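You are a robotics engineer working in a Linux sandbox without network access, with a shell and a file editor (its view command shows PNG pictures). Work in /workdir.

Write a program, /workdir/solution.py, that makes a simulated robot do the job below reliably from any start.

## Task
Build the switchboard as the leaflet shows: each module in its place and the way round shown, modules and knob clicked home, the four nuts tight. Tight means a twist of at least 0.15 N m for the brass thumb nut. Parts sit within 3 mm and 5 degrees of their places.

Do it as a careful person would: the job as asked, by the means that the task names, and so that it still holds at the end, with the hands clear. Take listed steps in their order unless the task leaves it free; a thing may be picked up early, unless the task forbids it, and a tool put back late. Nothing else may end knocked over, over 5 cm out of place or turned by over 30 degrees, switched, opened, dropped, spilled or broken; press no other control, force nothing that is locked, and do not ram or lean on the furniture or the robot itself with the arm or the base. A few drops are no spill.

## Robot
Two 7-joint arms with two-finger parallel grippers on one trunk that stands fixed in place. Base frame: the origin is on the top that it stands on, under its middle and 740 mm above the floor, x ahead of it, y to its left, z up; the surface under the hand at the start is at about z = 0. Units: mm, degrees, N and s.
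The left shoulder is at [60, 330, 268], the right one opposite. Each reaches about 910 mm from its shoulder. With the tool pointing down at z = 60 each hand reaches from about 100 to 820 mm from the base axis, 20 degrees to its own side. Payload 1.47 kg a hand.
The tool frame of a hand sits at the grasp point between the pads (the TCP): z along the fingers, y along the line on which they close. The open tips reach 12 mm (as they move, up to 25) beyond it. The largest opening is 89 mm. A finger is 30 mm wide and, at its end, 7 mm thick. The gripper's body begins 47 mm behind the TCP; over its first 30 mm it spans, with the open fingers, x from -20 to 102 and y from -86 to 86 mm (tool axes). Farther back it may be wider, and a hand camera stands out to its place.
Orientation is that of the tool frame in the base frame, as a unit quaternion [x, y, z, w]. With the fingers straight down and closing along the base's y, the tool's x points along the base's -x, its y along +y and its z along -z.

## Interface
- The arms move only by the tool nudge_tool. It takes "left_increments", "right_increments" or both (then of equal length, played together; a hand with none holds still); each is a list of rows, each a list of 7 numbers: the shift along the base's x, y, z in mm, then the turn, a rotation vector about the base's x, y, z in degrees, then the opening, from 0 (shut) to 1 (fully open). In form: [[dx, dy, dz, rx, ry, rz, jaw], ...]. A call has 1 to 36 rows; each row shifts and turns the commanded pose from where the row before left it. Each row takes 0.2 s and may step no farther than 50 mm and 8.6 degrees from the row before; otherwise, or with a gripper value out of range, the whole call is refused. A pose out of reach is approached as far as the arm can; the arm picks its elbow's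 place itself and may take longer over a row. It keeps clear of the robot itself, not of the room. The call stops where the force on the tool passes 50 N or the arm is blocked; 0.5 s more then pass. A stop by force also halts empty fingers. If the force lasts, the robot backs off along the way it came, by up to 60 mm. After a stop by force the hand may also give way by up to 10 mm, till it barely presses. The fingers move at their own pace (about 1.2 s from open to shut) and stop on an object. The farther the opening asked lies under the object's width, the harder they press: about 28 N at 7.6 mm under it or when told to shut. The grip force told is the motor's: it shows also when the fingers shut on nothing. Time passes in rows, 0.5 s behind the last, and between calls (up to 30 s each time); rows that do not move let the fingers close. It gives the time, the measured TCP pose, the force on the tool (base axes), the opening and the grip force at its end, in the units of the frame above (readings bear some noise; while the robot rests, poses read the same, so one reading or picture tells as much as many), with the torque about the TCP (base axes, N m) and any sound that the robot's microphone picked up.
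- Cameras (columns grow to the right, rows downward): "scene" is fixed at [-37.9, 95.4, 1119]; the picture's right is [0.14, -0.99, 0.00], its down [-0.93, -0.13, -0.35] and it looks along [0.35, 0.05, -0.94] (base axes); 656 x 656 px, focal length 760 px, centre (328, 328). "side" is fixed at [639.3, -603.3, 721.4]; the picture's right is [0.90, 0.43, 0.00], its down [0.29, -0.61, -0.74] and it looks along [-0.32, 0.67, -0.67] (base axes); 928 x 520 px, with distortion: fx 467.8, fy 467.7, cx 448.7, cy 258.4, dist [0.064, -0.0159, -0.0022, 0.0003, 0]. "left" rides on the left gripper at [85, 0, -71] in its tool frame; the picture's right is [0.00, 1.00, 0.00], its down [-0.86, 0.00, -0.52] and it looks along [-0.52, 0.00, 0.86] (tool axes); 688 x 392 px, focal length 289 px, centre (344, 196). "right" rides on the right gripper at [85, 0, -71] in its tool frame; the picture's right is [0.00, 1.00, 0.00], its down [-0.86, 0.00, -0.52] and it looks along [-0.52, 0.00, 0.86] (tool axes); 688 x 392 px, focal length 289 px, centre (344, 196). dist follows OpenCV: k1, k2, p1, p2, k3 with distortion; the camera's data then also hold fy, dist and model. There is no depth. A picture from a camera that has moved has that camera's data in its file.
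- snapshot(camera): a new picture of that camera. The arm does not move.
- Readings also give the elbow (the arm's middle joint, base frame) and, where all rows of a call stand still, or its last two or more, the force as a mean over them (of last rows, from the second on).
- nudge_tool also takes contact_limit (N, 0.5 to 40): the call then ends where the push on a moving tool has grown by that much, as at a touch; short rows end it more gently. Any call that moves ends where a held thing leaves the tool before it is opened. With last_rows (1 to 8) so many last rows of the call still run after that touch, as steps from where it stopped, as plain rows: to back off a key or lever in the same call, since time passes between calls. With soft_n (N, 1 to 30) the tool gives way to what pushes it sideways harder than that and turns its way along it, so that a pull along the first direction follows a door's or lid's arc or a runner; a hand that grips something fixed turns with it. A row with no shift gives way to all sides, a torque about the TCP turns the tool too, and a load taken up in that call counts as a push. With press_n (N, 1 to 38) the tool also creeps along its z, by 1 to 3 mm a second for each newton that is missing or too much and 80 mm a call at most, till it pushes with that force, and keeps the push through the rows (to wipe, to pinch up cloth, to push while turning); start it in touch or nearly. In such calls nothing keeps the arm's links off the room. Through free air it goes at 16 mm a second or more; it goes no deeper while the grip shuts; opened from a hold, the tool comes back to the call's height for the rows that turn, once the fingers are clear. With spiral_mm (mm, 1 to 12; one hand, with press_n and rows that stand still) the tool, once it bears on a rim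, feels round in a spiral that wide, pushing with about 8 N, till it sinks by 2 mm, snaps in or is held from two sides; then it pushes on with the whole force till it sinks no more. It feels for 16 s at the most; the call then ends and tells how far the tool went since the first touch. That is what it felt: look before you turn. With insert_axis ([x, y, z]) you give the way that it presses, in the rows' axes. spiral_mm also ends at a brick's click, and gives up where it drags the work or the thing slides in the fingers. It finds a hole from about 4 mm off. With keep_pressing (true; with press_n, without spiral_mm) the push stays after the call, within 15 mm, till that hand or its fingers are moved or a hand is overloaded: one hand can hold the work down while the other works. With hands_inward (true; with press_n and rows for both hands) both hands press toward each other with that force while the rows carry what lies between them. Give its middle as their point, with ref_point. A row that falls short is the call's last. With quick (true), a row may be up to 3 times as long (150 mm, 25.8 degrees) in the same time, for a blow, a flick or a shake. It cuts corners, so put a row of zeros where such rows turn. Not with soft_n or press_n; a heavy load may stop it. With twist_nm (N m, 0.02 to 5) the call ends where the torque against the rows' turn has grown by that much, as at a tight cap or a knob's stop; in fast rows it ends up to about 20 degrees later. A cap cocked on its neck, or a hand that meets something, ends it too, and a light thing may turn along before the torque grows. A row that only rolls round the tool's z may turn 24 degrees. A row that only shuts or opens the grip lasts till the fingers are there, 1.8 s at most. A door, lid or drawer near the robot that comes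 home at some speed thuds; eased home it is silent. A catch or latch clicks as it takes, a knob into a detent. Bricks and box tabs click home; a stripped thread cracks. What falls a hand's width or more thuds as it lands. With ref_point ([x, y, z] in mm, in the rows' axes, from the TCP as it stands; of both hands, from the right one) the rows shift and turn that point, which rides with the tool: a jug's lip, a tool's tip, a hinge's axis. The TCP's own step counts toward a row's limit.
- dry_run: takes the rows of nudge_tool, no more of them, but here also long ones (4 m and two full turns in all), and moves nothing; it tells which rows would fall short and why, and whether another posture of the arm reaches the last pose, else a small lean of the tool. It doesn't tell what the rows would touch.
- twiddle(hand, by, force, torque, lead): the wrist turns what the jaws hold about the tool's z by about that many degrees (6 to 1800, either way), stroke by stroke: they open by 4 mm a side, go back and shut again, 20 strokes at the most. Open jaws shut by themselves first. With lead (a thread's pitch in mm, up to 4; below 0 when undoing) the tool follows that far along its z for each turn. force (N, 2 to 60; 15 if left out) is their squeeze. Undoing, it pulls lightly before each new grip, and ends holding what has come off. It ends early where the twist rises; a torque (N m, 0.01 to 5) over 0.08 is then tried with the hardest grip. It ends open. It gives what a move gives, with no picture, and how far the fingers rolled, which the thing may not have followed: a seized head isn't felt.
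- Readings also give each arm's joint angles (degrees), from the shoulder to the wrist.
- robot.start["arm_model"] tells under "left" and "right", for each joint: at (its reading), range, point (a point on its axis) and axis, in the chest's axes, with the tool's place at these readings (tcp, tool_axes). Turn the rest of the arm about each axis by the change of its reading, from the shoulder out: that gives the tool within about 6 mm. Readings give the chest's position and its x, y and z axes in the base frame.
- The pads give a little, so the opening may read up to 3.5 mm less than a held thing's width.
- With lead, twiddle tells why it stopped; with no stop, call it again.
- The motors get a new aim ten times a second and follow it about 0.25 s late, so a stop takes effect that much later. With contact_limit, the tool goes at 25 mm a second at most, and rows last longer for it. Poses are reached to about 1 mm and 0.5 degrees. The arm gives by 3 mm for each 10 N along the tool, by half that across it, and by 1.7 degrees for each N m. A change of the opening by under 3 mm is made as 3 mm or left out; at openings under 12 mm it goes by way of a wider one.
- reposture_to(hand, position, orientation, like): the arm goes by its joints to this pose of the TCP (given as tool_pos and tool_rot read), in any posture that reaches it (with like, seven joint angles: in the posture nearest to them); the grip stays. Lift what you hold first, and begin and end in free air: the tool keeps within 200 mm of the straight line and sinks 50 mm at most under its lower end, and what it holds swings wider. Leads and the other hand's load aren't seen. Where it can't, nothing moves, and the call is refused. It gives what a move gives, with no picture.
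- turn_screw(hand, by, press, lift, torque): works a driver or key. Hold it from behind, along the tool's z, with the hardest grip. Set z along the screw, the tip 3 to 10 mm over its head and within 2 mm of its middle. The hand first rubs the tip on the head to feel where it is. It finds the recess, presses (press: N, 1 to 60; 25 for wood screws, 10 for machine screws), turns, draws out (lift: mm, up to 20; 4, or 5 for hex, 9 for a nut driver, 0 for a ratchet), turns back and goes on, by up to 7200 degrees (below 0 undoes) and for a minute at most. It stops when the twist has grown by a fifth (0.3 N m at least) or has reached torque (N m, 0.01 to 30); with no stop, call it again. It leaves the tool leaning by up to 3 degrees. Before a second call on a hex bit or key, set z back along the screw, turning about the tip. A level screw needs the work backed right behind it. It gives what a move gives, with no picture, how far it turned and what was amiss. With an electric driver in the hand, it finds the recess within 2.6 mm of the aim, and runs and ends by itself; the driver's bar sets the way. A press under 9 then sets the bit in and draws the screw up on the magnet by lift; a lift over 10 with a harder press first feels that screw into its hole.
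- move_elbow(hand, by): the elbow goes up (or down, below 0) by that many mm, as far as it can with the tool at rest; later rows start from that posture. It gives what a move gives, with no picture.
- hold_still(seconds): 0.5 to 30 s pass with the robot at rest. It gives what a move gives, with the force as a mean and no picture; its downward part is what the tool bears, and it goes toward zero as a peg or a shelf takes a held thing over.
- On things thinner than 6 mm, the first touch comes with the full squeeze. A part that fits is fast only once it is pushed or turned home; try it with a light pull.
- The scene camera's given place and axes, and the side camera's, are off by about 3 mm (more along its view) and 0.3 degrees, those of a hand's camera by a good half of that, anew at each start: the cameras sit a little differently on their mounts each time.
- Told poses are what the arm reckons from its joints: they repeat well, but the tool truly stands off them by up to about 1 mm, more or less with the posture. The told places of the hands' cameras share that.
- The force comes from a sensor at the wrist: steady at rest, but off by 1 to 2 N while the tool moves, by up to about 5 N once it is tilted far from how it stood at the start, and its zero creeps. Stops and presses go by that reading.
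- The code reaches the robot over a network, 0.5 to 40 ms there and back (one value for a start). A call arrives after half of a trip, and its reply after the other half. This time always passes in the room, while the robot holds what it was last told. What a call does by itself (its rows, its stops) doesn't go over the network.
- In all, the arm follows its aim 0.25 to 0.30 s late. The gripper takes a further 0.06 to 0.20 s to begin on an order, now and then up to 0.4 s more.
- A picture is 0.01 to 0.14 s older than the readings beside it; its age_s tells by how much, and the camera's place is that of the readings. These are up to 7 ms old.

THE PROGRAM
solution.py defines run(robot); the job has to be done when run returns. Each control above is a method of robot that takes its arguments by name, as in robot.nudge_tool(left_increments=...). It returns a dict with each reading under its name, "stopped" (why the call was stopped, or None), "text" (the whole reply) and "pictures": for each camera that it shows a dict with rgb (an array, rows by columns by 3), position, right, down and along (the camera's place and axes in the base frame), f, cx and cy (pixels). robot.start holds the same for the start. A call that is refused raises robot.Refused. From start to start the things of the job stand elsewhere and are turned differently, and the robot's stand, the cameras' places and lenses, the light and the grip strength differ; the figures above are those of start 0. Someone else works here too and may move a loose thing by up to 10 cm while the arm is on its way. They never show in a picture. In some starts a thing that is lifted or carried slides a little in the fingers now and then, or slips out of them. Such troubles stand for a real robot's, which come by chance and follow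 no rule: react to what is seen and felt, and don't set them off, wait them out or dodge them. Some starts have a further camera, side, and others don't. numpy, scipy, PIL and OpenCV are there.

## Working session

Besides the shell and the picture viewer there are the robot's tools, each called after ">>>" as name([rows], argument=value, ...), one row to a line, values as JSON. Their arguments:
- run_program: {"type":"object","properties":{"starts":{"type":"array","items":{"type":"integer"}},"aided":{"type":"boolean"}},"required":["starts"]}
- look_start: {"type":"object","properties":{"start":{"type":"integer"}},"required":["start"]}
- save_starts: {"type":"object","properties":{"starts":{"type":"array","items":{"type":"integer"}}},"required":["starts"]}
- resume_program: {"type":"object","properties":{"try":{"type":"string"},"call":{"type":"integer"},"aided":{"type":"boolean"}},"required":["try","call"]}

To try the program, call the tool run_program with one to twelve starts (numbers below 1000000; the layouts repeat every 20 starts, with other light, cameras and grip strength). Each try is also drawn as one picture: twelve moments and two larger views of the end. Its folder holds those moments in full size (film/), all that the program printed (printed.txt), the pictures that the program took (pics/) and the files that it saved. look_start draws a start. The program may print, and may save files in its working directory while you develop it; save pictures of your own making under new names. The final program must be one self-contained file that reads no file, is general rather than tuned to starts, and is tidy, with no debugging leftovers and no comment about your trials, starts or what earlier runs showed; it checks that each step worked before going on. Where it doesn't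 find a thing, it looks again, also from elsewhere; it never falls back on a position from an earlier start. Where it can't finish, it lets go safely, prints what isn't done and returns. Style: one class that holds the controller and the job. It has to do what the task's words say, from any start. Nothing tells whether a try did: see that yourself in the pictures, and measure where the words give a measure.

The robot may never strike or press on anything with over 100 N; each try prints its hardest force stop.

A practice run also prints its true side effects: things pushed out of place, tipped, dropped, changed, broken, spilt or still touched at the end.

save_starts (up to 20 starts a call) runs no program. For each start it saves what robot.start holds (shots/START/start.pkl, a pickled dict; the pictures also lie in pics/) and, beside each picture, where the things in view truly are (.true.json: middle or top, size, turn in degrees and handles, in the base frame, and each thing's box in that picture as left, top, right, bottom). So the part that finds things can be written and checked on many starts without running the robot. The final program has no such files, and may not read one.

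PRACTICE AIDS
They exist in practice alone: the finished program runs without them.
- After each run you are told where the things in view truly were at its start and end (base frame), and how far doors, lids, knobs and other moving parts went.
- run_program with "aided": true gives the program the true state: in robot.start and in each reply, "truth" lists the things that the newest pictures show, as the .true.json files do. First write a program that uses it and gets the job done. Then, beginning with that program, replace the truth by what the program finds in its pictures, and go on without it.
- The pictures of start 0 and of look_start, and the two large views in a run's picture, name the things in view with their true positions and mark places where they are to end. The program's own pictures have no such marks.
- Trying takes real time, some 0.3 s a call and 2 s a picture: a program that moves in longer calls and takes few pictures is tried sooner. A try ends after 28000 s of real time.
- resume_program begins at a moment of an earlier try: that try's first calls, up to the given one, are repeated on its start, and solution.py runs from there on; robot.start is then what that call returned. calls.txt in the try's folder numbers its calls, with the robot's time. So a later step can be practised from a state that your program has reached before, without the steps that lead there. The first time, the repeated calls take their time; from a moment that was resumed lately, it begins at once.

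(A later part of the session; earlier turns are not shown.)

View /workdir/pics/m0.png

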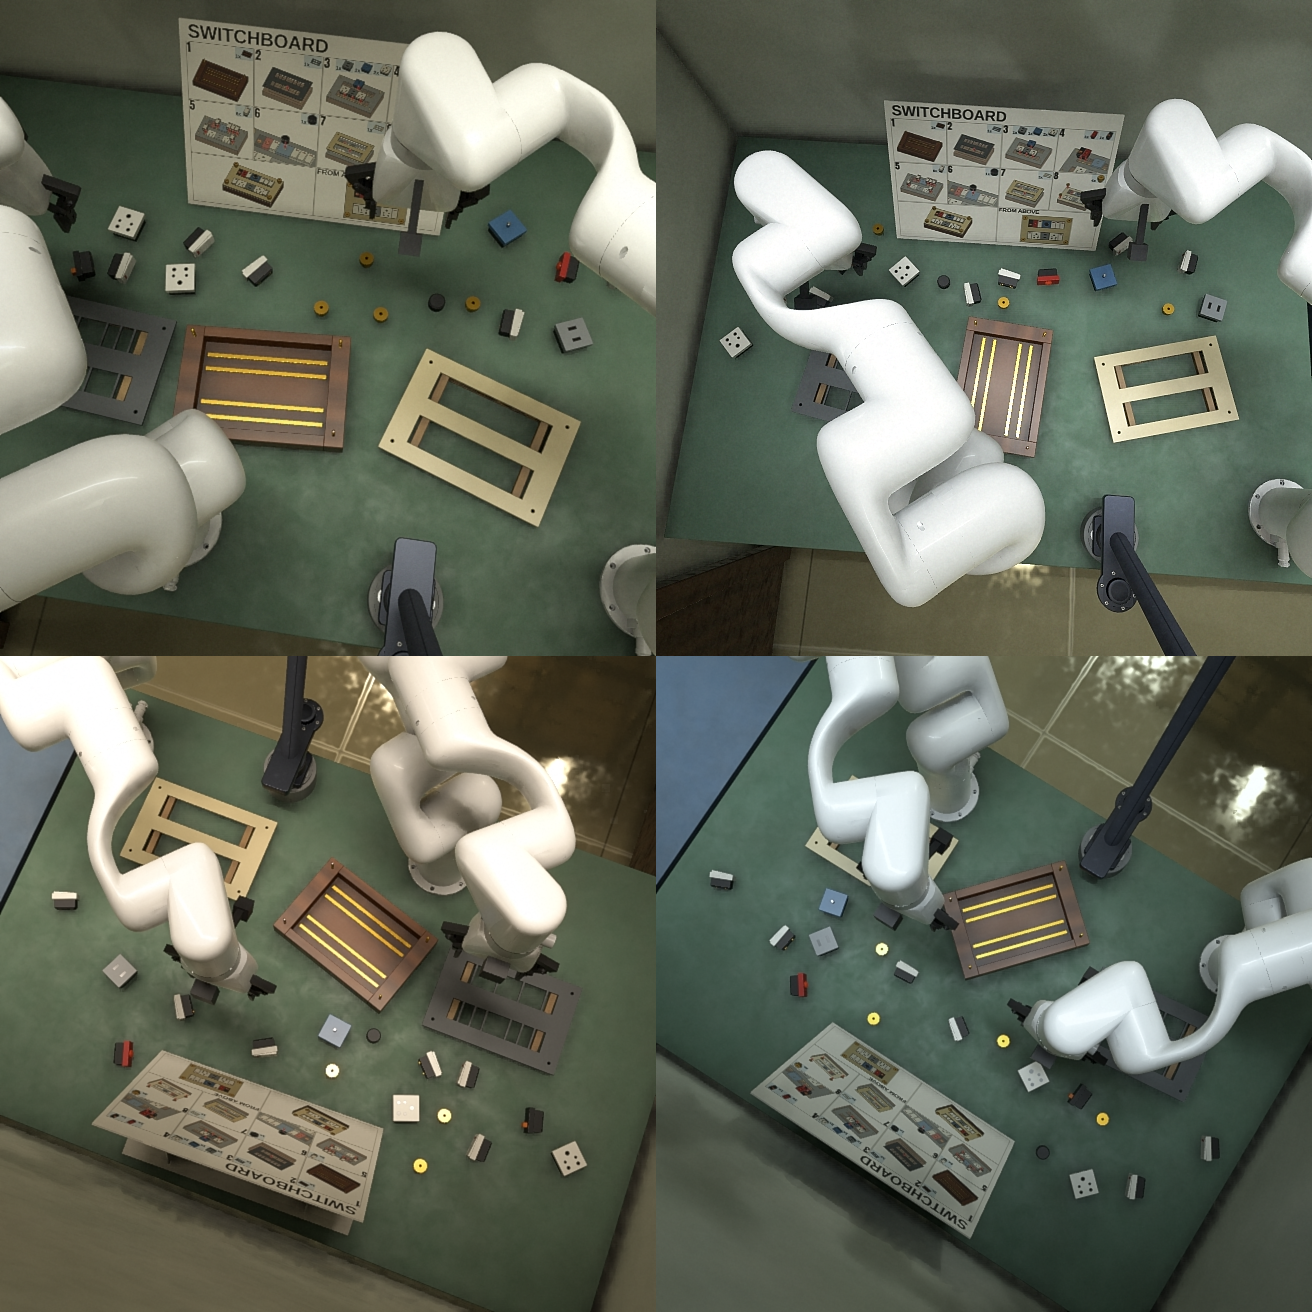

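View /workdir/pics/m1.png

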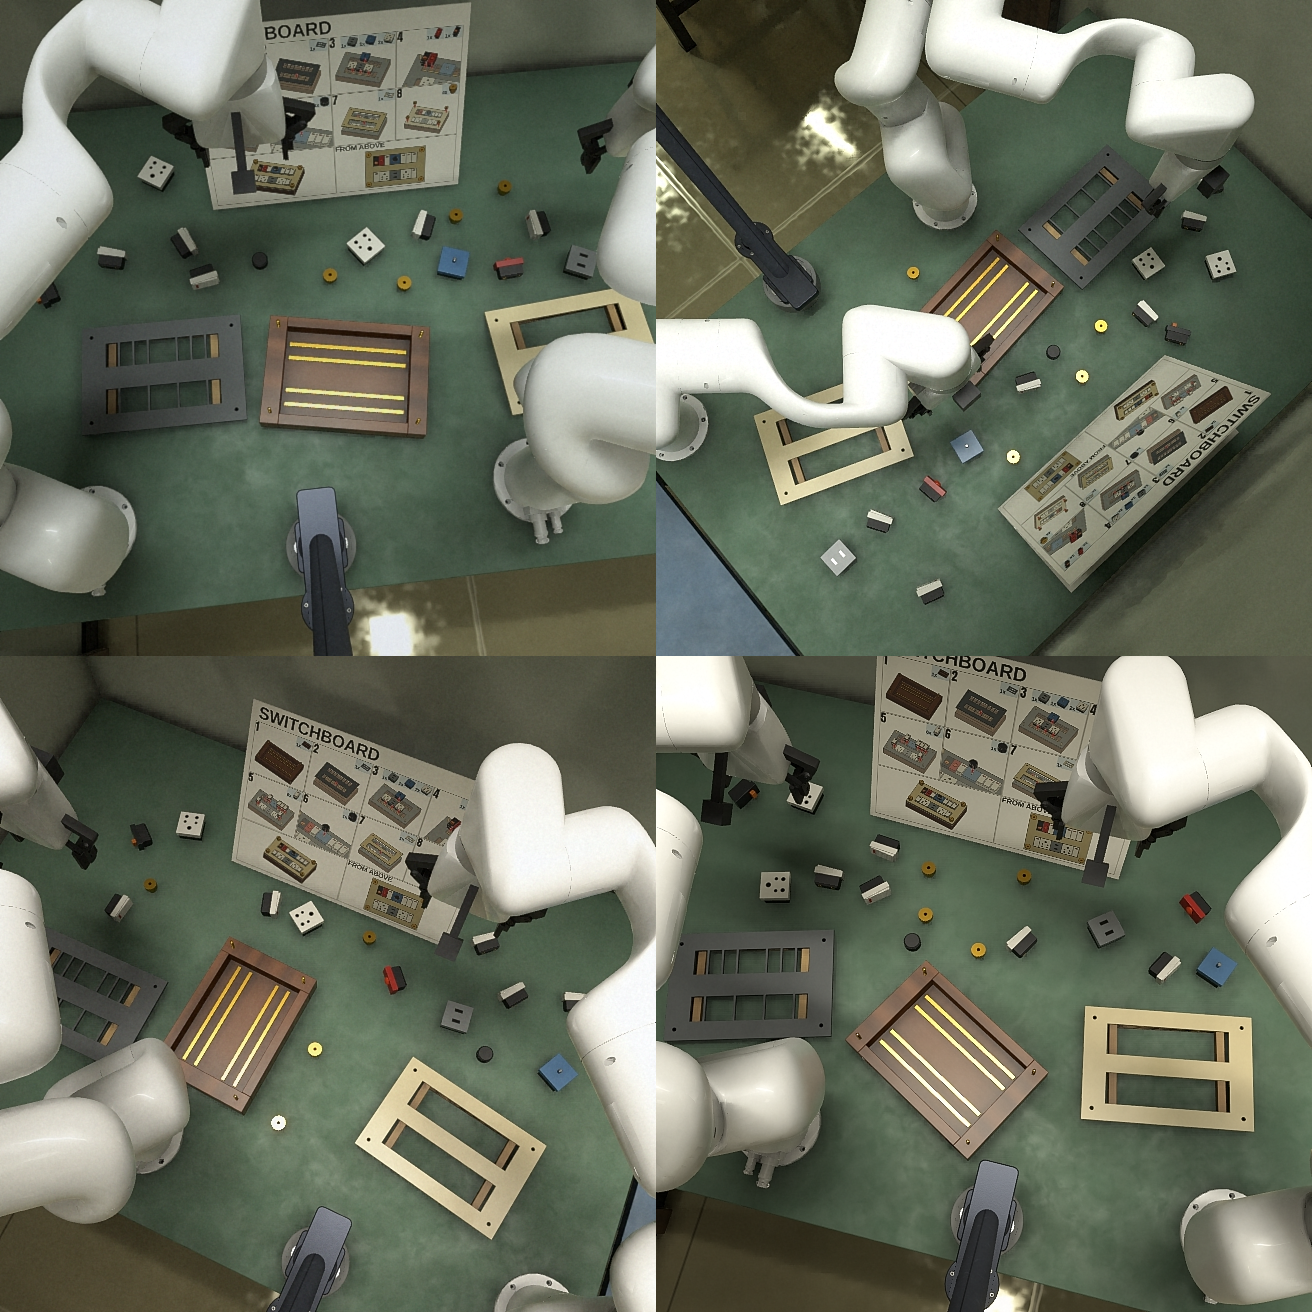

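View /workdir/pics/m2.png

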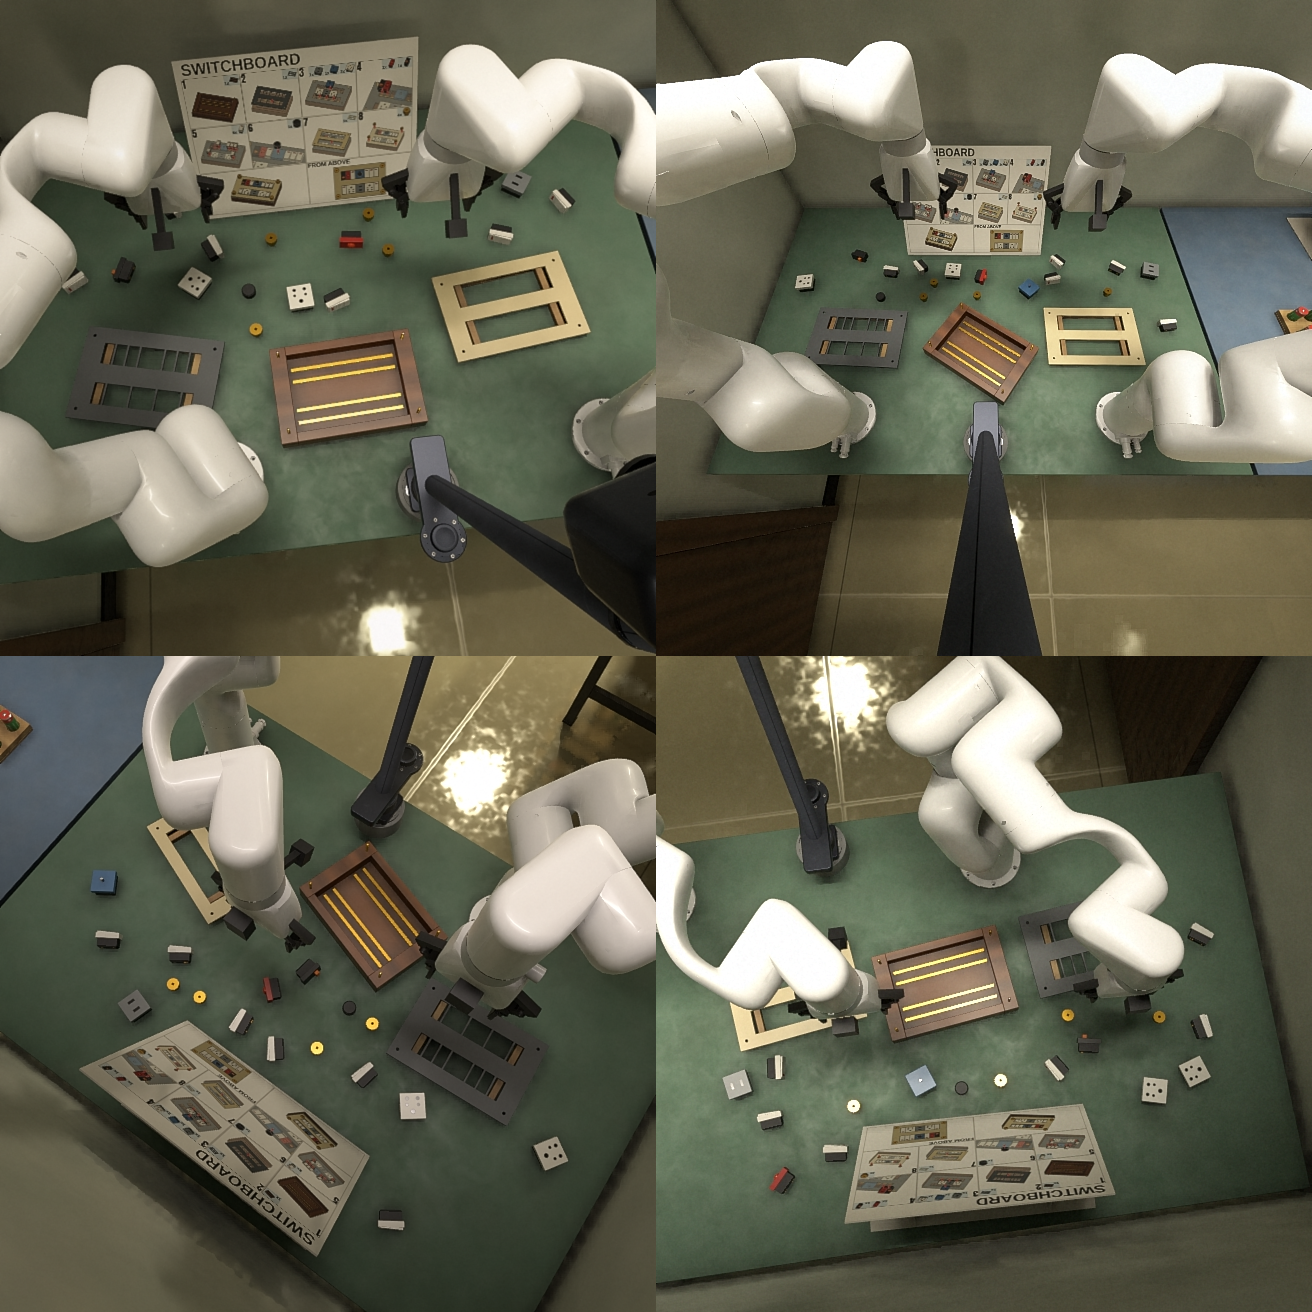

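```bash
cd /workdir; cat > tab.py <<'E'
import json,glob
for i in range(20):
    seen={}
    for f in glob.glob(f'shots/{i}/pics/*.true.json'):
        d=json.load(open(f))
        for t in d['things']:
            seen[(t['name'],tuple(t['centre']))]=t
        ks=set(d.keys())
    s=f'{i}: '
    for (n,c),t in sorted(seen.items()):
        s+=f"{n.split()[0][:4]}({c[0]:.0f},{c[1]:.0f},{t['yaw']:.0f}{'' if t['tilt']==0 else '/'+str(t['tilt'])}) "
    print(s,ks-{'time_s','things'})
E
python3 tab.py; python3 -c "
import json,glob
names={}
for f in glob.glob('/workdir/shots/*/pics/*.true.json'):
    for t in json.load(open(f))['things']: names.setdefault(t['name'],set()).add((tuple(t['size']),t['tilt'],tuple(t.keys())))
for n,v in names.items(): print(n,v)
"
```

```text
0: char(419,-215,113) cove(245,-85,-109) fan(590,-103,-49) five(426,401,101) five(511,509,-101) modu(284,526,-95) pilo(536,-204,-99/83) regu(449,-4,-150) rock(428,-121,82/83) rock(428,643,-146/83) rock(437,503,84/83) rock(461,284,-127/83) rock(499,390,60/83) rock(536,-289,-98/83) trip(431,566,-67/83) wood(269,241,-86)  set()
1: char(450,-202,164) cove(281,-107,-76) fan(500,21,-71) five(314,750,133) five(486,429,-134) modu(246,484,-101) pilo(497,133,8/83) regu(473,347,117) rock(420,688,115/83) rock(421,599,159/83) rock(450,287,-73/83) rock(488,214,169/83) rock(547,-157,-104/83) rock(581,-16,42/83) trip(501,559,57/83) wood(263,217,-6)  set()
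2: char(471,-146,156) cove(184,-112,-91) fan(434,256,-97) five(497,716,135) five(517,422,20) modu(282,523,-90) pilo(606,-81,-71/83) regu(415,324,142) rock(383,-298,22/83) rock(422,506,93/83) rock(430,437,-47/83) rock(489,-16,125/83) rock(506,149,-150/83) rock(536,567,87/83) trip(457,639,103/83) wood(254,228,-108)  set()
3: char(445,-367,-125) cove(221,-379,-90) fan(371,-393,104) five(448,114,149) five(568,301,136) modu(266,250,-84) pilo(542,-362,-54/83) regu(561,207,133) rock(383,472,123/83) rock(410,-201,5/83) rock(447,-56,144/83) rock(450,-606,23/83) rock(482,-440,83/83) rock(521,389,114/83) trip(433,209,85/83) wood(211,-76,138)  set()
4: char(395,-470,-116) cove(253,-430,-85) fan(416,-262,-110) five(461,-124,125) five(633,212,57) modu(283,216,-91) pilo(401,-354,-176/83) regu(460,51,-179) rock(433,-600,66/83) rock(440,145,13/83) rock(474,-417,-84/83) rock(489,292,167/83) rock(491,-226,-113/83) rock(502,173,117/83) trip(441,400,-70/83) wood(246,-66,79)  set()
5: char(441,-252,2) cove(271,-124,-112) fan(447,42,169) five(420,526,-98) five(513,627,64) modu(282,520,-87) pilo(462,-53,-82/83) regu(423,279,40) rock(388,735,-30/83) rock(416,655,-55/83) rock(434,203,156/83) rock(441,-160,-59/83) rock(486,456,-87/83) rock(591,-170,-18/83) trip(553,474,-58/83) wood(279,240,96)  set()
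6: char(441,-57,-84) cove(243,-123,-101) fan(421,-240,-28) five(503,248,-125) five(586,520,106) modu(216,539,-91) pilo(464,65,-49/83) regu(405,-123,68) rock(389,565,88/83) rock(503,747,42/83) rock(505,318,108/83) rock(520,-132,-126/83) rock(552,-233,-158/83) rock(592,-56,-137/83) trip(531,600,-41/83) wood(281,273,176)  set()
7: char(464,-77,-52) cove(273,-208,-80) fan(443,-254,-24) five(411,444,15) five(577,447,-98) modu(249,432,-75) pilo(539,-208,-42/83) regu(377,212,-97) rock(416,45,-120/83) rock(428,-177,61/83) rock(447,293,44/83) rock(450,370,-177/83) rock(522,296,-6/83) rock(534,-285,163/83) trip(562,551,63/83) wood(208,112,60)  set()
8: char(570,-276,54) cove(314,-208,-83) fan(593,-133,164) five(370,173,94) five(422,365,-39) modu(248,458,-103) pilo(485,64,-8/83) regu(400,268,156) rock(362,108,22/83) rock(459,595,35/83) rock(465,-225,-20/83) rock(496,330,115/83) rock(525,-362,-62/83) rock(597,406,105/83) trip(469,501,-111/83) wood(191,110,-87)  set()
9: char(494,-496,74) cove(278,-289,-90) fan(428,-127,-46) five(450,534,8) five(492,97,85) modu(274,348,-93) pilo(478,13,75/83) regu(407,308,-89) rock(311,-504,-172/83) rock(471,-199,15/83) rock(496,288,172/83) rock(509,-401,145/83) rock(516,199,-51/83) rock(536,-224,-48/83) trip(557,395,-20/83) wood(230,12,56)  set()
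10: char(600,-148,163) cove(266,-220,-112) fan(441,-358,33) five(386,621,-124) five(456,378,-54) modu(311,405,-87) pilo(426,40,137/83) regu(370,182,-86) rock(459,276,77/83) rock(471,-145,34/83) rock(510,33,98/83) rock(514,114,129/83) rock(528,-278,33/83) rock(639,453,-147/83) trip(357,78,-100/83) wood(195,115,-109)  set()
11: char(446,-207,-167) cove(282,-85,-82) fan(487,138,-69) five(542,654,17) five(567,573,-15) modu(263,502,-84) pilo(634,-143,48/83) regu(511,212,100) rock(278,720,-36/83) rock(423,-135,-93/83) rock(460,688,-80/83) rock(498,397,123/83) rock(519,-153,6/83) rock(597,-38,-6/83) trip(461,466,-11/83) wood(307,207,-83)  set()
12: char(451,63,-85) cove(239,-125,-69) fan(448,-306,137) five(298,728,147) five(512,333,-15) modu(245,541,-98) pilo(575,-96,107/83) regu(523,399,8) rock(374,351,-68/83) rock(401,677,-89/83) rock(420,-15,-171/83) rock(421,283,174/83) rock(462,-88,142/83) rock(504,493,20/83) trip(479,684,154/83) wood(222,176,8)  set()
13: char(616,-104,-1) cove(267,-60,-75) fan(503,108,-89) five(416,248,-61) five(497,751,-161) modu(214,530,-67) pilo(472,-8,-108/83) regu(465,348,177) rock(440,71,-169/83) rock(472,-234,-29/83) rock(475,588,-63/83) rock(498,-109,-56/83) rock(513,297,-77) rock(566,515,161/83) trip(444,667,42/83) wood(267,240,-90)  set()
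14: char(476,-138,2) cove(277,-109,-120) fan(470,49,-147) five(421,292,-66) five(483,673,2) modu(295,515,-89) pilo(520,-69,-51/83) regu(442,129,127) rock(282,704,-45/83) rock(425,574,141/83) rock(492,257,114/83) rock(503,130,-119/83) rock(506,469,-55/83) rock(568,-206,-108/83) trip(353,745,-23/83) wood(265,233,-80)  set()
15: char(533,-186,-20) cove(247,-122,-102) fan(510,33,-11) five(339,311,-47) five(407,521,-52) modu(247,531,-79) pilo(430,-187,-94/83) regu(471,207,-74) rock(354,-301,100/83) rock(486,135,4/83) rock(494,399,76/83) rock(530,486,-137/83) rock(562,555,-88) rock(576,-48,161/83) trip(438,746,131/83) wood(218,157,-1)  set()
16: char(451,-236,119) cove(235,-115,-114) fan(518,1,62) five(459,432,-109) five(575,643,120) modu(212,532,-81) pilo(425,-86,154/83) regu(429,369,-71) rock(390,695,-57/83) rock(416,196,-149/83) rock(449,276,65/83) rock(505,-73,-15/83) rock(510,190,-37/83) rock(647,-96,20/83) trip(292,358,108/83) wood(278,188,-95)  set()
17: char(568,-279,57) cove(266,-114,-98) fan(472,48,-9) five(436,410,0) five(444,508,68) modu(250,533,-119) pilo(457,-41,-100) regu(527,164,45) rock(451,322,-8/83) rock(481,-234,136/83) rock(483,619,11/83) rock(538,590,166/83) rock(555,-17,3/83) rock(566,-162,-10/83) trip(620,525,-45/83) wood(252,211,-92)  set()
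18: char(460,-186,-28) cove(278,-126,-100) fan(433,297,31) five(415,612,67) five(466,470,-136) modu(238,538,-98) pilo(460,-279,-60/83) regu(364,258,-5) rock(389,710,-42/83) rock(423,-44,-3/83) rock(478,725,40/83) rock(484,126,127/83) rock(486,-17,90/83) rock(574,-125,34/83) trip(565,461,-86/83) wood(238,245,-89)  set()
19: char(360,-441,69) cove(212,-389,-88) fan(345,-283,179) five(450,403,146) five(499,95,22) modu(254,246,-83) pilo(353,-573,56/83) regu(448,-34,-100) rock(374,-161,-45/83) rock(441,-387,13/83) rock(454,255,175/83) rock(576,172,-36/83) rock(582,-512,41/83) rock(627,-413,-75/83) trip(394,274,166/83) wood(196,-130,-180)  set()
wooden back box {((250.0, 170.0, 66.0), 0, ('name', 'centre', 'size', 'yaw', 'tilt', 'foot_top_z', 'box')), ((250.0, 170.0, 66.0), 0, ('name', 'centre', 'size', 'yaw', 'tilt', 'foot_top_z'))}
module grid {((250.0, 170.0, 6.0), 0, ('name', 'centre', 'size', 'yaw', 'tilt', 'foot_top_z', 'box')), ((250.0, 170.0, 6.0), 0, ('name', 'centre', 'size', 'yaw', 'tilt', 'foot_top_z'))}
cover plate {((250.0, 170.0, 5.0), 0, ('name', 'centre', 'size', 'yaw', 'tilt', 'foot_top_z', 'box')), ((250.0, 170.0, 5.0), 0, ('name', 'centre', 'size', 'yaw', 'tilt', 'foot_top_z'))}
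rocker switch module {((22.0, 45.0, 32.0), 83, ('name', 'centre', 'size', 'yaw', 'tilt', 'foot_top_z', 'box')), ((22.0, 45.0, 32.0), 83, ('name', 'centre', 'size', 'yaw', 'tilt', 'foot_top_z')), ((22.0, 45.0, 32.0), 0, ('name', 'centre', 'size', 'yaw', 'tilt', 'foot_top_z', 'box')), ((22.0, 45.0, 32.0), 0, ('name', 'centre', 'size', 'yaw', 'tilt', 'foot_top_z'))}
five-pin socket module {((45.0, 45.0, 28.0), 0, ('name', 'centre', 'size', 'yaw', 'tilt', 'foot_top_z', 'box')), ((45.0, 45.0, 28.0), 0, ('name', 'centre', 'size', 'yaw', 'tilt', 'foot_top_z'))}
trip breaker module {((22.0, 45.0, 35.0), 83, ('name', 'centre', 'size', 'yaw', 'tilt', 'foot_top_z', 'box')), ((22.0, 45.0, 35.0), 83, ('name', 'centre', 'size', 'yaw', 'tilt', 'foot_top_z'))}
fan regulator module {((45.0, 45.0, 38.0), 0, ('name', 'centre', 'size', 'yaw', 'tilt', 'foot_top_z', 'box')), ((45.0, 45.0, 38.0), 0, ('name', 'centre', 'size', 'yaw', 'tilt', 'foot_top_z'))}
pilot lamp module {((22.0, 45.0, 32.0), 83, ('name', 'centre', 'size', 'yaw', 'tilt', 'foot_top_z', 'box')), ((22.0, 45.0, 32.0), 83, ('name', 'centre', 'size', 'yaw', 'tilt', 'foot_top_z')), ((22.0, 45.0, 32.0), 0, ('name', 'centre', 'size', 'yaw', 'tilt', 'foot_top_z', 'box')), ((22.0, 45.0, 32.0), 0, ('name', 'centre', 'size', 'yaw', 'tilt', 'foot_top_z'))}
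charging socket module {((45.0, 45.0, 28.0), 0, ('name', 'centre', 'size', 'yaw', 'tilt', 'foot_top_z', 'box')), ((45.0, 45.0, 28.0), 0, ('name', 'centre', 'size', 'yaw', 'tilt', 'foot_top_z'))}
regulator knob {((26.0, 26.0, 16.0), 0, ('name', 'centre', 'size', 'yaw', 'tilt', 'foot_top_z', 'box')), ((26.0, 26.0, 16.0), 0, ('name', 'centre', 'size', 'yaw', 'tilt', 'foot_top_z'))}
```

>>> look_start(start=4)

```text
clock: 0.0
left_tool_pos: [460.9, 41.8, 346.3]
left_tool_rot: [0.001, 1.0, 0.0, 0.0]
left_contact_force: [0.0, 0.0, 0.0]
left_ft_torque: [0.0, 0.0, 0.0]
left_width: 88.8
left_gripper_force: 0.1
left_joint angles: [27.6, 3.1, 8.4, 93.9, -0.4, 83.0, -144.0]
left_elbow: [117.0, 292.0, 558.0]
right_tool_pos: [446.2, -459.5, 261.9]
right_tool_rot: [0.001, 1.0, 0.0, -0.001]
right_contact_force: [0.0, 0.0, 0.0]
right_ft_torque: [0.0, 0.0, 0.0]
right_width: 88.8
right_gripper_force: 0.0
right_joint angles: [-74.5, -21.0, 49.4, 124.4, 16.8, 70.5, 147.3]
right_elbow: [78.9, -249.0, 554.1]
chest position: [0.1, -0.2, 268.0]
chest axes: [[1.0, -0.0004, 0.0], [0.0004, 1.0, 0.0], [0.0, 0.0, 1.0]]
pictures: runs/002_start4/pics/000_scene.png, runs/002_start4/pics/000_right.png, runs/002_start4/pics/000_left.png, runs/002_start4/pics/000_side.png
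```

```bash
cd /workdir; python3 -c "
import pickle,cv2,numpy as np
ims=[]
for i in range(20):
    s=pickle.load(open(f'shots/{i}/start.pkl','rb'))
    p=s['pictures']
    print(i,p['side']['position'],p['side']['f'])
s=pickle.load(open(f'shots/4/start.pkl','rb'))
im=s['pictures']['scene']['rgb'][:,:,::-1]
cv2.imwrite('pics/a.png',cv2.resize(im[0:220,190:480],None,fx=4.5,fy=4.5,interpolation=cv2.INTER_CUBIC))
"
```

```text
0 [ 639.3 -603.3  721.4] 467.8
1 [ 526.4 -599.6  663.3] 549.2
2 [-213.5   49.9 1470.1] 692.6
3 [   16.  -1041.1   502.1] 657.5
4 [ 676.2 -805.9 1306.7] 691.4
5 [  76.1  357.2 1172.3] 665.4
6 [ 537.3 -824.9 1032.6] 686.6
7 [ 225.2 -789.1  676.9] 585.9
8 [ 644.8  583.1 1025.2] 477.5
9 [ 473.9 -888.7  685.5] 510.2
10 [  79.5 -685.7  730. ] 589.5
11 [  30.6 -698.   379.2] 622.2
12 [ 650.8 -484.7  859.6] 507.2
13 [-112.9  159.8 1491.2] 692.6
14 [-116.3 -274.9  940.9] 573.0
15 [ 516.8 -908.   976.8] 692.6
16 [ 577.5 -624.4  707. ] 519.9
17 [-107.7  179.8 1480.2] 692.6
18 [ 252.5 -978.6  891.3] 692.6
19 [ 210.9 -941.3  733.1] 596.1
```

View /workdir/pics/a.png

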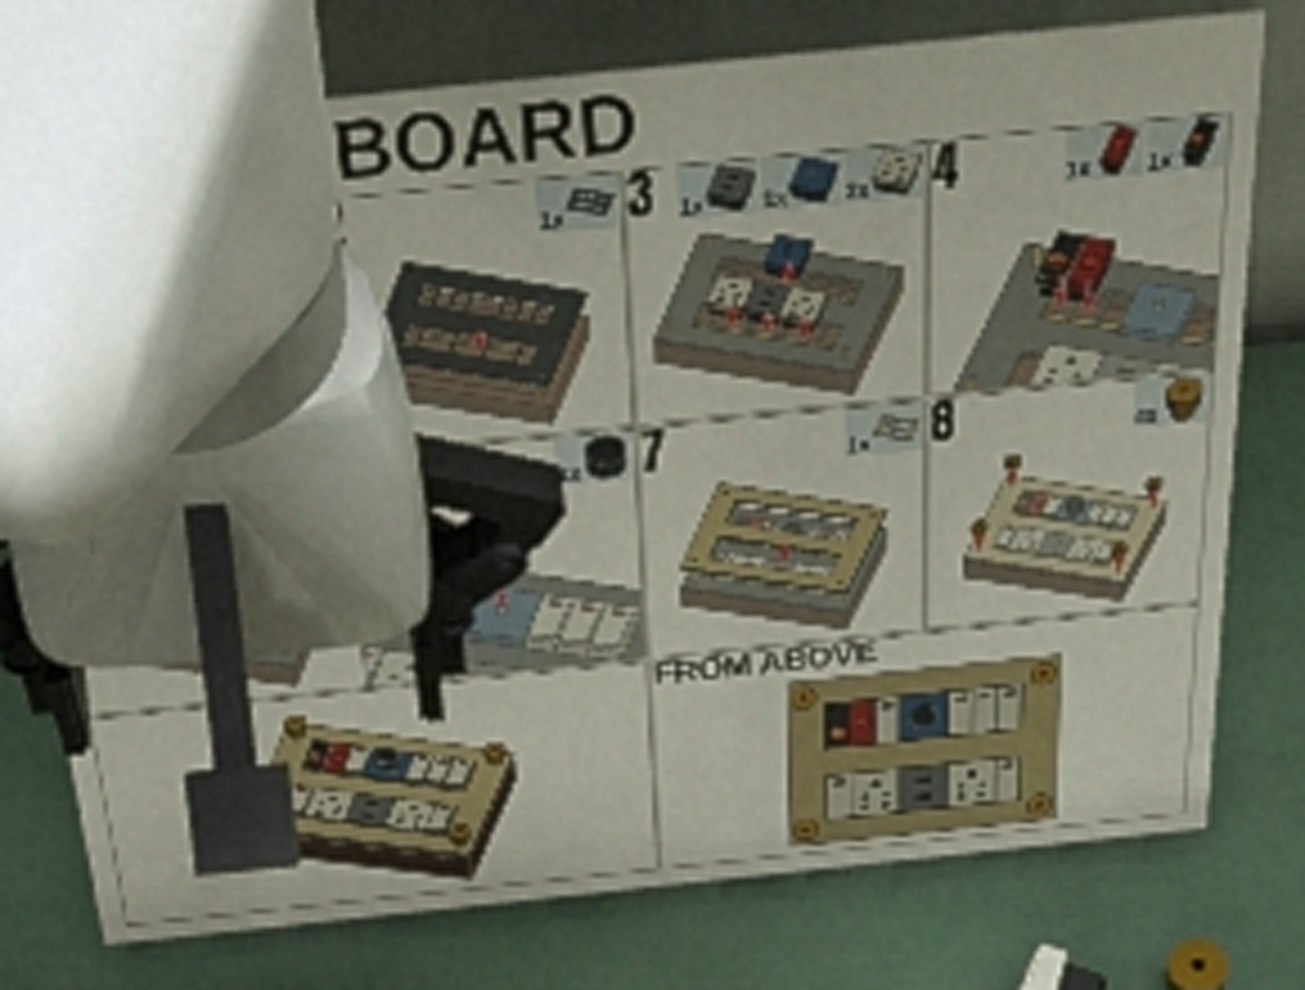

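View /workdir/runs/002_start4/pics/000_scene.png

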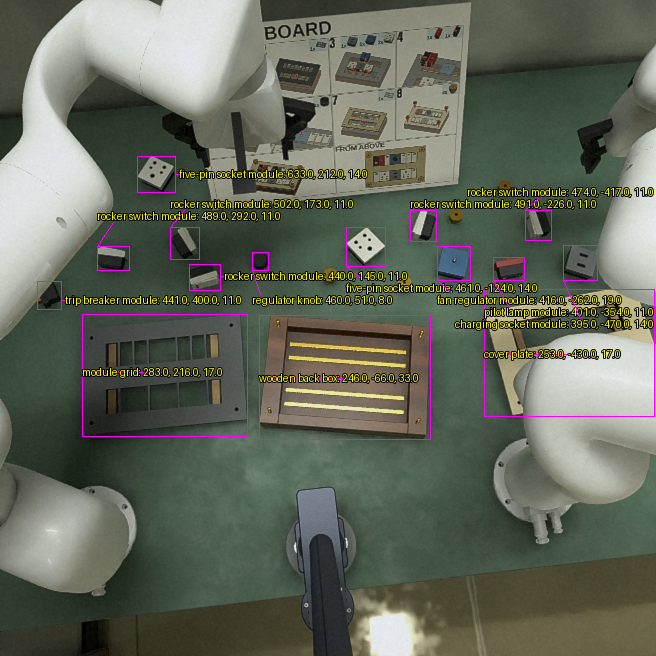

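```bash
mkdir -p /workdir/dev && cd /workdir && cat > dev/base.py <<'E'
import numpy as np, cv2, pickle, time
from scipy.spatial.transform import Rotation as Rot

def Rz(a): return Rot.from_euler('z',a,degrees=True).as_matrix()
def Ry(a): return Rot.from_euler('y',a,degrees=True).as_matrix()
def Rx(a): return Rot.from_euler('x',a,degrees=True).as_matrix()
DOWN=np.diag([-1.,1,-1])
CAM_P=np.array([85.,0,-71]); 
def down(yaw=0,pitch=0): return Rz(yaw)@Ry(pitch)@DOWN

class Base:
    def __init__(s,robot):
        s.r=robot; s.last=robot.start; s.jaw={h:min(1,robot.start[h+'_width']/88.8) for h in('left','right')}; s.n=0; s.log=[]
    def pose(s,h):
        return np.array(s.last[h+'_tool_pos'],float),Rot.from_quat(s.last[h+'_tool_rot']).as_matrix()
    def rows(s,h,p,R,jaw=None,step=45,turn=8,start=None):
        p0,R0=start or s.pose(h)
        if p is None:p=p0
        if R is None:R=R0
        if jaw is not None:s.jaw[h]=jaw
        d=np.array(p,float)-p0; rv=Rot.from_matrix(R@R0.T).as_rotvec(degrees=True)
        n=int(max(1,np.ceil(np.linalg.norm(d)/step),np.ceil(np.linalg.norm(rv)/turn)))
        return [[*(d/n),*(rv/n),s.jaw[h]]]*n
    def send(s,h,rows,**k):
        rows=[[float(x) for x in r] for r in rows]
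        for i in range(0,len(rows),36):
            t=time.time()
            s.last=s.r.nudge_tool(**{h+'_increments':rows[i:i+36]},**k)
            if s.last['stopped']: print('STOPPED',s.last['stopped']); break
        return s.last
    def move(s,h,p=None,R=None,jaw=None,step=45,turn=8,**k):
        return s.send(h,s.rows(h,p,R,jaw,step,turn),**k)
    def grip(s,h,w):
        s.jaw[h]=w/89
        return s.send(h,[[0,0,0,0,0,0,s.jaw[h]]])
    def snap(s,c,name=None):
        r=s.r.snapshot(camera=c); pic=r['pictures'][c]
        s.n+=1
        name=name or f'{s.n:03d}'
        cv2.imwrite(f'my_{name}.png',pic['rgb'][:,:,::-1])
        pickle.dump({'pic':pic,'read':{k:v for k,v in r.items() if k!='pictures'}},open(f'my_{name}.pkl','wb'))
        return pic
    def show(s,h,tag=''):
        l=s.last
        print(tag,h,'t',l['clock'],'p',l[h+'_tool_pos'],'q',l[h+'_tool_rot'],'F',l[h+'_contact_force'],'T',l[h+'_ft_torque'],'w',l[h+'_width'],l[h+'_gripper_force'],'j',l[h+'_joint angles'],{k:v for k,v in l.items() if 'sound' in k or 'heard' in k})
E
cat > dev/e1.py <<'E'
def run(robot):
    b=Base(robot)
    print(robot.start.get('truth'))
    t=time.time()
    r=b.move('right',[330,-200,330],down(0)); print(time.time()-t, r.keys(), r['pictures'].keys()); print(r['text'])
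    t=time.time(); b.snap('scene'); print(time.time()-t)
    # leaflet from the left hand
    b.move('left',[400,300,330],down(0,-20)); b.show('left')
    b.snap('left','leaf0')
    for i,(y,x,z,pit) in enumerate([(250,520,230,-20),(130,520,230,-20),(130,560,120,-20),(250,560,120,-20)]):
        pass
    print(robot.dry_run(left_increments=[[0,0,-100,0,0,0,1],[600,0,0,0,0,0,1]]))
    print(robot.dry_run(left_increments=[[0,0,-100,0,0,0,1],[0,0,0,0,0,170,1]]))
    b.move('left',[330,240,200],down(0,31)); b.show('left'); b.snap('left','box')
    b.move('left',[340,520,170],down(0,31)); b.show('left'); b.snap('left','grid')
    b.move('left',[490,500,80],down(0,31)); b.show('left'); b.snap('left','mods')
    b.move('right',[300,-85,170],down(0,31)); b.show('right'); b.snap('right','cover')
    b.move('right',[490,-150,80],down(0,31)); b.show('right'); b.snap('right','mods2')
    b.move('right',[570,-170,80],down(0,31)); b.show('right'); b.snap('right','mods3')
    b.snap('side');b.snap('scene')
E
cat dev/base.py dev/e1.py > solution.py
```

```text
(no output)
```

>>> run_program(starts=[0], aided=true)

```text
start 0: the program ran to its end; ended at 16 s after 20 calls; force stops 0; side effects: none; picture: runs/003_start0/film.png
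truly, at the start (base frame, mm): wooden back box middle [269.0, 241.0, 33.0], turned -86.0 degrees; module grid middle [284.0, 526.0, 17.0], turned -95.0 degrees; cover plate middle [245.0, -85.0, 17.0], turned -109.0 degrees; rocker switch module middle [437.0, 503.0, 11.0], turned 84.0 degrees; five-pin socket module middle [426.0, 401.0, 14.0], turned 101.0 degrees; trip breaker module middle [431.0, 566.0, 11.0], turned -67.0 degrees; rocker switch module middle [499.0, 390.0, 11.0], turned 60.0 degrees; five-pin socket module middle [511.0, 509.0, 14.0], turned -101.0 degrees; rocker switch module middle [428.0, 643.0, 11.0], turned -146.0 degrees; rocker switch module middle [461.0, 284.0, 11.0], turned -127.0 degrees; fan regulator module middle [590.0, -103.0, 19.0], turned -49.0 degrees; pilot lamp module middle [536.0, -204.0, 11.0], turned -99.0 degrees; rocker switch module middle [428.0, -121.0, 11.0], turned 82.0 degrees; charging socket module middle [419.0, -215.0, 14.0], turned 113.0 degrees; rocker switch module middle [536.0, -289.0, 11.0], turned -98.0 degrees; regulator knob middle [449.0, -4.0, 8.0], turned -150.0 degrees
truly, at the end (base frame, mm): wooden back box middle [269.0, 241.0, 33.0], turned -86.0 degrees; module grid middle [284.0, 526.0, 17.0], turned -95.0 degrees; cover plate middle [245.0, -85.0, 17.0], turned -109.0 degrees; rocker switch module middle [437.0, 503.0, 11.0], turned 84.0 degrees; five-pin socket module middle [426.0, 401.0, 14.0], turned 101.0 degrees; trip breaker module middle [431.0, 566.0, 11.0], turned -67.0 degrees; rocker switch module middle [499.0, 390.0, 11.0], turned 60.0 degrees; five-pin socket module middle [511.0, 509.0, 14.0], turned -101.0 degrees; rocker switch module middle [428.0, 643.0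, 11.0], turned -146.0 degrees; rocker switch module middle [461.0, 284.0, 11.0], turned -127.0 degrees; fan regulator module middle [590.0, -103.0, 19.0], turned -49.0 degrees; pilot lamp module middle [536.0, -204.0, 11.0], turned -99.0 degrees; rocker switch module middle [428.0, -121.0, 11.0], turned 82.0 degrees; charging socket module middle [419.0, -215.0, 14.0], turned 113.0 degrees; rocker switch module middle [536.0, -289.0, 11.0], turned -98.0 degrees; regulator knob middle [449.0, -4.0, 8.0], turned -150.0 degrees
r switch module', 'centre': [499.0, 390.0, 11.0], 'size': [22.0, 45.0, 32.0], 'yaw': 60.0, 'tilt': 83, 'foot_top_z': [-2.0, 24.0]}, {'name': 'five-pin socket module', 'centre': [511.0, 509.0, 14.0], 'size': [45.0, 45.0, 28.0], 'yaw': -101.0, 'tilt': 0, 'foot_top_z': [0.0, 28.0]}, {'name': 'rocker switch module', 'centre': [428.0, 643.0, 11.0], 'size': [22.0, 45.0, 32.0], 'yaw': -146.0, 'tilt': 83, 'foot_top_z': [-2.0, 24.0]}, {'name': 'rocker switch module', 'centre': [461.0, 284.0, 11.0], 'size': [22.0, 45.0, 32.0], 'yaw': -127.0, 'tilt': 83, 'foot_top_z': [-2.0, 24.0]}, {'name': 'fan regulator module', 'centre': [590.0, -103.0, 19.0], 'size': [45.0, 45.0, 38.0], 'yaw': -49.0, 'tilt': 0, 'foot_top_z': [0.0, 38.0]}, {'name': 'pilot lamp module', 'centre': [536.0, -204.0, 11.0], 'size': [22.0, 45.0, 32.0], 'yaw': -99.0, 'tilt': 83, 'foot_top_z': [-2.0, 24.0]}, {'name': 'rocker switch module', 'centre': [428.0, -121.0, 11.0], 'size': [22.0, 45.0, 32.0], 'yaw': 82.0, 'tilt': 83, 'foot_top_z': [-2.0, 24.0]}, {'name': 'charging socket module', 'centre': [419.0, -215.0, 14.0], 'size': [45.0, 45.0, 28.0], 'yaw': 113.0, 'tilt': 0, 'foot_top_z': [0.0, 28.0]}, {'name': 'rocker switch module', 'centre': [536.0, -289.0, 11.0], 'size': [22.0, 45.0, 32.0], 'yaw':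 -98.0, 'tilt': 83, 'foot_top_z': [-2.0, 24.0]}, {'name': 'regulator knob', 'centre': [449.0, -4.0, 8.0], 'size': [26.0, 26.0, 16.0], 'yaw': -150.0, 'tilt': 0, 'foot_top_z': [0.0, 16.0]}], 'pictures': {}}
 left t 6.8 p [330.0, 240.1, 200.0] q [0.0, 0.963, -0.002, -0.268] F [-0.1, 0.0, 0.0] T [0.0, -0.01, 0.0] w 88.8 0.0 j [-62.8, -25.1, 68.4, 129.0, 21.8, 94.2, 172.1] {}
 left t 8.8 p [340.6, 520.3, 170.4] q [0.0, 0.964, -0.001, -0.265] F [-0.2, 0.1, 0.3] T [-0.02, -0.04, 0.01] w 88.8 0.1 j [-99.3, 6.2, 75.4, 124.4, -17.2, 83.6, 164.0] {}
 left t 10.4 p [489.1, 499.6, 79.2] q [-0.001, 0.963, 0.001, -0.269] F [-0.1, -0.3, 0.2] T [0.04, -0.03, -0.02] w 88.8 0.1 j [-36.7, 35.2, 24.0, 96.1, -20.5, 83.5, 175.4] {}
 right t 12.8 p [299.6, -85.3, 170.6] q [-0.001, 0.964, 0.003, -0.267] F [-0.3, 0.0, 0.2] T [0.0, -0.05, 0.0] w 88.8 0.1 j [38.1, 0.0, -4.0, 127.0, 17.3, 79.8, -153.1] {}
 right t 15.2 p [489.8, -148.6, 80.3] q [0.002, 0.963, 0.0, -0.268] F [-0.5, -0.1, 0.1] T [0.01, -0.09, 0.0] w 88.8 0.1 j [27.0, 33.8, -10.8, 95.3, 14.5, 82.0, -169.4] {}
 right t 16.2 p [569.3, -169.7, 79.6] q [0.001, 0.963, 0.0, -0.269] F [-0.3, 0.2, 0.0] T [-0.01, -0.02, 0.0] w 88.8 0.0 j [20.3, 48.6, -9.8, 70.1, 13.4, 92.8, -171.2] {}
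```

```bash
cd /workdir; ls runs/003_start0 runs/003_start0/*/; cut -c1-700 runs/003_start0/printed.txt | head -50; cat runs/003_start0/calls.txt | cut -c1-200
```

```text
runs/003_start0:
calls.txt
film
film.png
my_001.pkl
my_001.png
my_009.pkl
my_009.png
my_010.pkl
my_010.png
my_box.pkl
my_box.png
my_cover.pkl
my_cover.png
my_grid.pkl
my_grid.png
my_leaf0.pkl
my_leaf0.png
my_mods.pkl
my_mods.png
my_mods2.pkl
my_mods2.png
my_mods3.pkl
my_mods3.png
pics
printed.txt
solution.py

runs/003_start0/film/:
00_0s.png
01_0s.png
02_3s.png
03_3s.png
04_9s.png
05_9s.png
06_15s.png
07_15s.png
08_16s.png
09_16s.png
10_16s.png
11_16s.png

runs/003_start0/pics/:
000_left.json
000_left.png
000_right.json
000_right.png
000_scene.json
000_scene.png
000_side.json
000_side.png
002_scene.json
002_scene.png
004_left.json
004_left.png
008_left.json
008_left.png
011_left.json
011_left.png
013_left.json
013_left.png
015_right.json
015_right.png
018_right.json
018_right.png
020_right.json
020_right.png
021_side.json
021_side.png
022_scene.json
022_scene.png
[{'name': 'wooden back box', 'centre': [269.0, 241.0, 33.0], 'size': [250.0, 170.0, 66.0], 'yaw': -86.0, 'tilt': 0, 'foot_top_z': [0.0, 66.0]}, {'name': 'module grid', 'centre': [284.0, 526.0, 17.0], 'size': [250.0, 170.0, 6.0], 'yaw': -95.0, 'tilt': 0, 'foot_top_z': [14.0, 20.0]}, {'name': 'cover plate', 'centre': [245.0, -85.0, 17.0], 'size': [250.0, 170.0, 5.0], 'yaw': -109.0, 'tilt': 0, 'foot_top_z': [14.0, 19.0]}, {'name': 'rocker switch module', 'centre': [437.0, 503.0, 11.0], 'size': [22.0, 45.0, 32.0], 'yaw': 84.0, 'tilt': 83, 'foot_top_z': [-2.0, 24.0]}, {'name': 'five-pin socket module', 'centre': [426.0, 401.0, 14.0], 'size': [45.0, 45.0, 28.0], 'yaw': 101.0, 'tilt': 0, 'foot_top_
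1.588956356048584 dict_keys(['stopped', 'text', 'clock', 'left_tool_pos', 'left_tool_rot', 'left_contact_force', 'left_ft_torque', 'left_width', 'left_gripper_force', 'left_joint angles', 'left_elbow', 'right_tool_pos', 'right_tool_rot', 'right_contact_force', 'right_ft_torque', 'right_width', 'right_gripper_force', 'right_joint angles', 'right_elbow', "right joints allow a turn about the tool's z of", 'chest position', 'chest axes', 'truth', 'pictures']) dict_keys([])
clock: 2.8
left_tool_pos: [366.8, 525.4, 304.0]
left_tool_rot: [0.0, 1.0, 0.0, -0.001]
left_contact_force: [-0.1, 0.2, -0.1]
left_ft_torque: [-0.03, -0.01, 0.0]
left_width: 88.8
left_gripper_force: 0.0
left_joint angles: [-42.9, -22.7, 8.7, 126.4, 3.4, 76.1, 144.3]
left_elbow: [18.0, 279.9, 557.9]
right_tool_pos: [330.2, -199.7, 329.5]
right_tool_rot: [0.0, 1.0, -0.002, 0.0]
right_contact_force: [-0.4, 0.1, -0.2]
right_ft_torque: [-0.02, -0.07, 0.01]
right_width: 88.8
right_gripper_force: 0.0
right_joint angles: [31.9, -35.0, -4.3, 131.4, -2.6, 83.6, -151.4]
right_elbow: [-44.0, -399.8, 538.2]
right joints allow a turn about the tool's z of: [360.0, -110.0]
chest position: [0.0, 0.1, 268.0]
chest axes: [[1.0, 0.0, 0.0], [0.0, 1.0, 0.0], [0.0, 0.0, 1.0]]
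0.7250058650970459
 left t 4.8 p [399.2, 299.7, 329.3] q [0.0, 0.985, 0.001, 0.173] F [0.1, 0.3, 0.1] T [-0.04, 0.02, -0.01] w 88.8 0.1 j [-29.5, -49.5, 25.0, 142.2, 24.0, 65.6, 164.3] {}
{'stopped': None, 'text': 'left hand would fall short: row 2 (row 2: joint 7 at its end (1 is at the shoulder); short by 159.0 mm and 0.0 degrees; no clear posture reaches the last pose from here)', 'left hand would fall short': 'row 2 (row 2: joint 7 at its end (1 is at the shoulder); short by 159.0 mm and 0.0 degrees; no clear posture reaches the last pose from here)', 'truth': [{'name': 'wooden back box', 'centre': [269.0, 241.0, 33.0], 'size': [250.0, 170.0, 66.0], 'yaw': -86.0, 'tilt': 0, 'foot_top_z': [0.0, 66.0]}, {'name': 'module grid', 'centre': [284.0, 526.0, 17.0], 'size': [250.0, 170.0, 6.0], 'yaw': -95.0, 'tilt': 0, 'foot_top_z': [14.0, 20.0]}, {'name': 'cover plate', 'centre': 
{'stopped': None, 'text': 'left hand would fall short: row 2 (row 2: joint 2, 7 at its end (1 is at the shoulder); short by 1.0 mm and 123.0 degrees; another posture of the arm reaches the last pose)', 'left hand would fall short': 'row 2 (row 2: joint 2, 7 at its end (1 is at the shoulder); short by 1.0 mm and 123.0 degrees; another posture of the arm reaches the last pose)', 'truth': [{'name': 'wooden back box', 'centre': [269.0, 241.0, 33.0], 'size': [250.0, 170.0, 66.0], 'yaw': -86.0, 'tilt': 0, 'foot_top_z': [0.0, 66.0]}, {'name': 'module grid', 'centre': [284.0, 526.0, 17.0], 'size': [250.0, 170.0, 6.0], 'yaw': -95.0, 'tilt': 0, 'foot_top_z': [14.0, 20.0]}, {'name': 'cover plate', 'cen
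 left t 6.8 p [330.0, 240.1, 200.0] q [0.0, 0.963, -0.002, -0.268] F [-0.1, 0.0, 0.0] T [0.0, -0.01, 0.0] w 88.8 0.0 j [-62.8, -25.1, 68.4, 129.0, 21.8, 94.2, 172.1] {}
 left t 8.8 p [340.6, 520.3, 170.4] q [0.0, 0.964, -0.001, -0.265] F [-0.2, 0.1, 0.3] T [-0.02, -0.04, 0.01] w 88.8 0.1 j [-99.3, 6.2, 75.4, 124.4, -17.2, 83.6, 164.0] {}
 left t 10.4 p [489.1, 499.6, 79.2] q [-0.001, 0.963, 0.001, -0.269] F [-0.1, -0.3, 0.2] T [0.04, -0.03, -0.02] w 88.8 0.1 j [-36.7, 35.2, 24.0, 96.1, -20.5, 83.5, 175.4] {}
 right t 12.8 p [299.6, -85.3, 170.6] q [-0.001, 0.964, 0.003, -0.267] F [-0.3, 0.0, 0.2] T [0.0, -0.05, 0.0] w 88.8 0.1 j [38.1, 0.0, -4.0, 127.0, 17.3, 79.8, -153.1] {}
 right t 15.2 p [489.8, -148.6, 80.3] q [0.002, 0.963, 0.0, -0.268] F [-0.5, -0.1, 0.1] T [0.01, -0.09, 0.0] w 88.8 0.1 j [27.0, 33.8, -10.8, 95.3, 14.5, 82.0, -169.4] {}
 right t 16.2 p [569.3, -169.7, 79.6] q [0.001, 0.963, 0.0, -0.269] F [-0.3, 0.2, 0.0] T [-0.01, -0.02, 0.0] w 88.8 0.0 j [20.3, 48.6, -9.8, 70.1, 13.4, 92.8, -171.2] {}
1 2.8 s nudge_tool
2 2.8 s snapshot
3 4.8 s nudge_tool
4 4.8 s snapshot
5 4.8 s dry_run
6 4.9 s dry_run
7 6.8 s nudge_tool
8 6.8 s snapshot
9 8.8 s nudge_tool
10 8.9 s snapshot
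11 10.4 s nudge_tool
12 10.4 s snapshot
13 12.8 s nudge_tool
14 12.8 s snapshot
15 15.2 s nudge_tool
16 15.2 s snapshot
17 16.2 s nudge_tool
18 16.2 s snapshot
19 16.2 s snapshot
20 16.3 s snapshot
```

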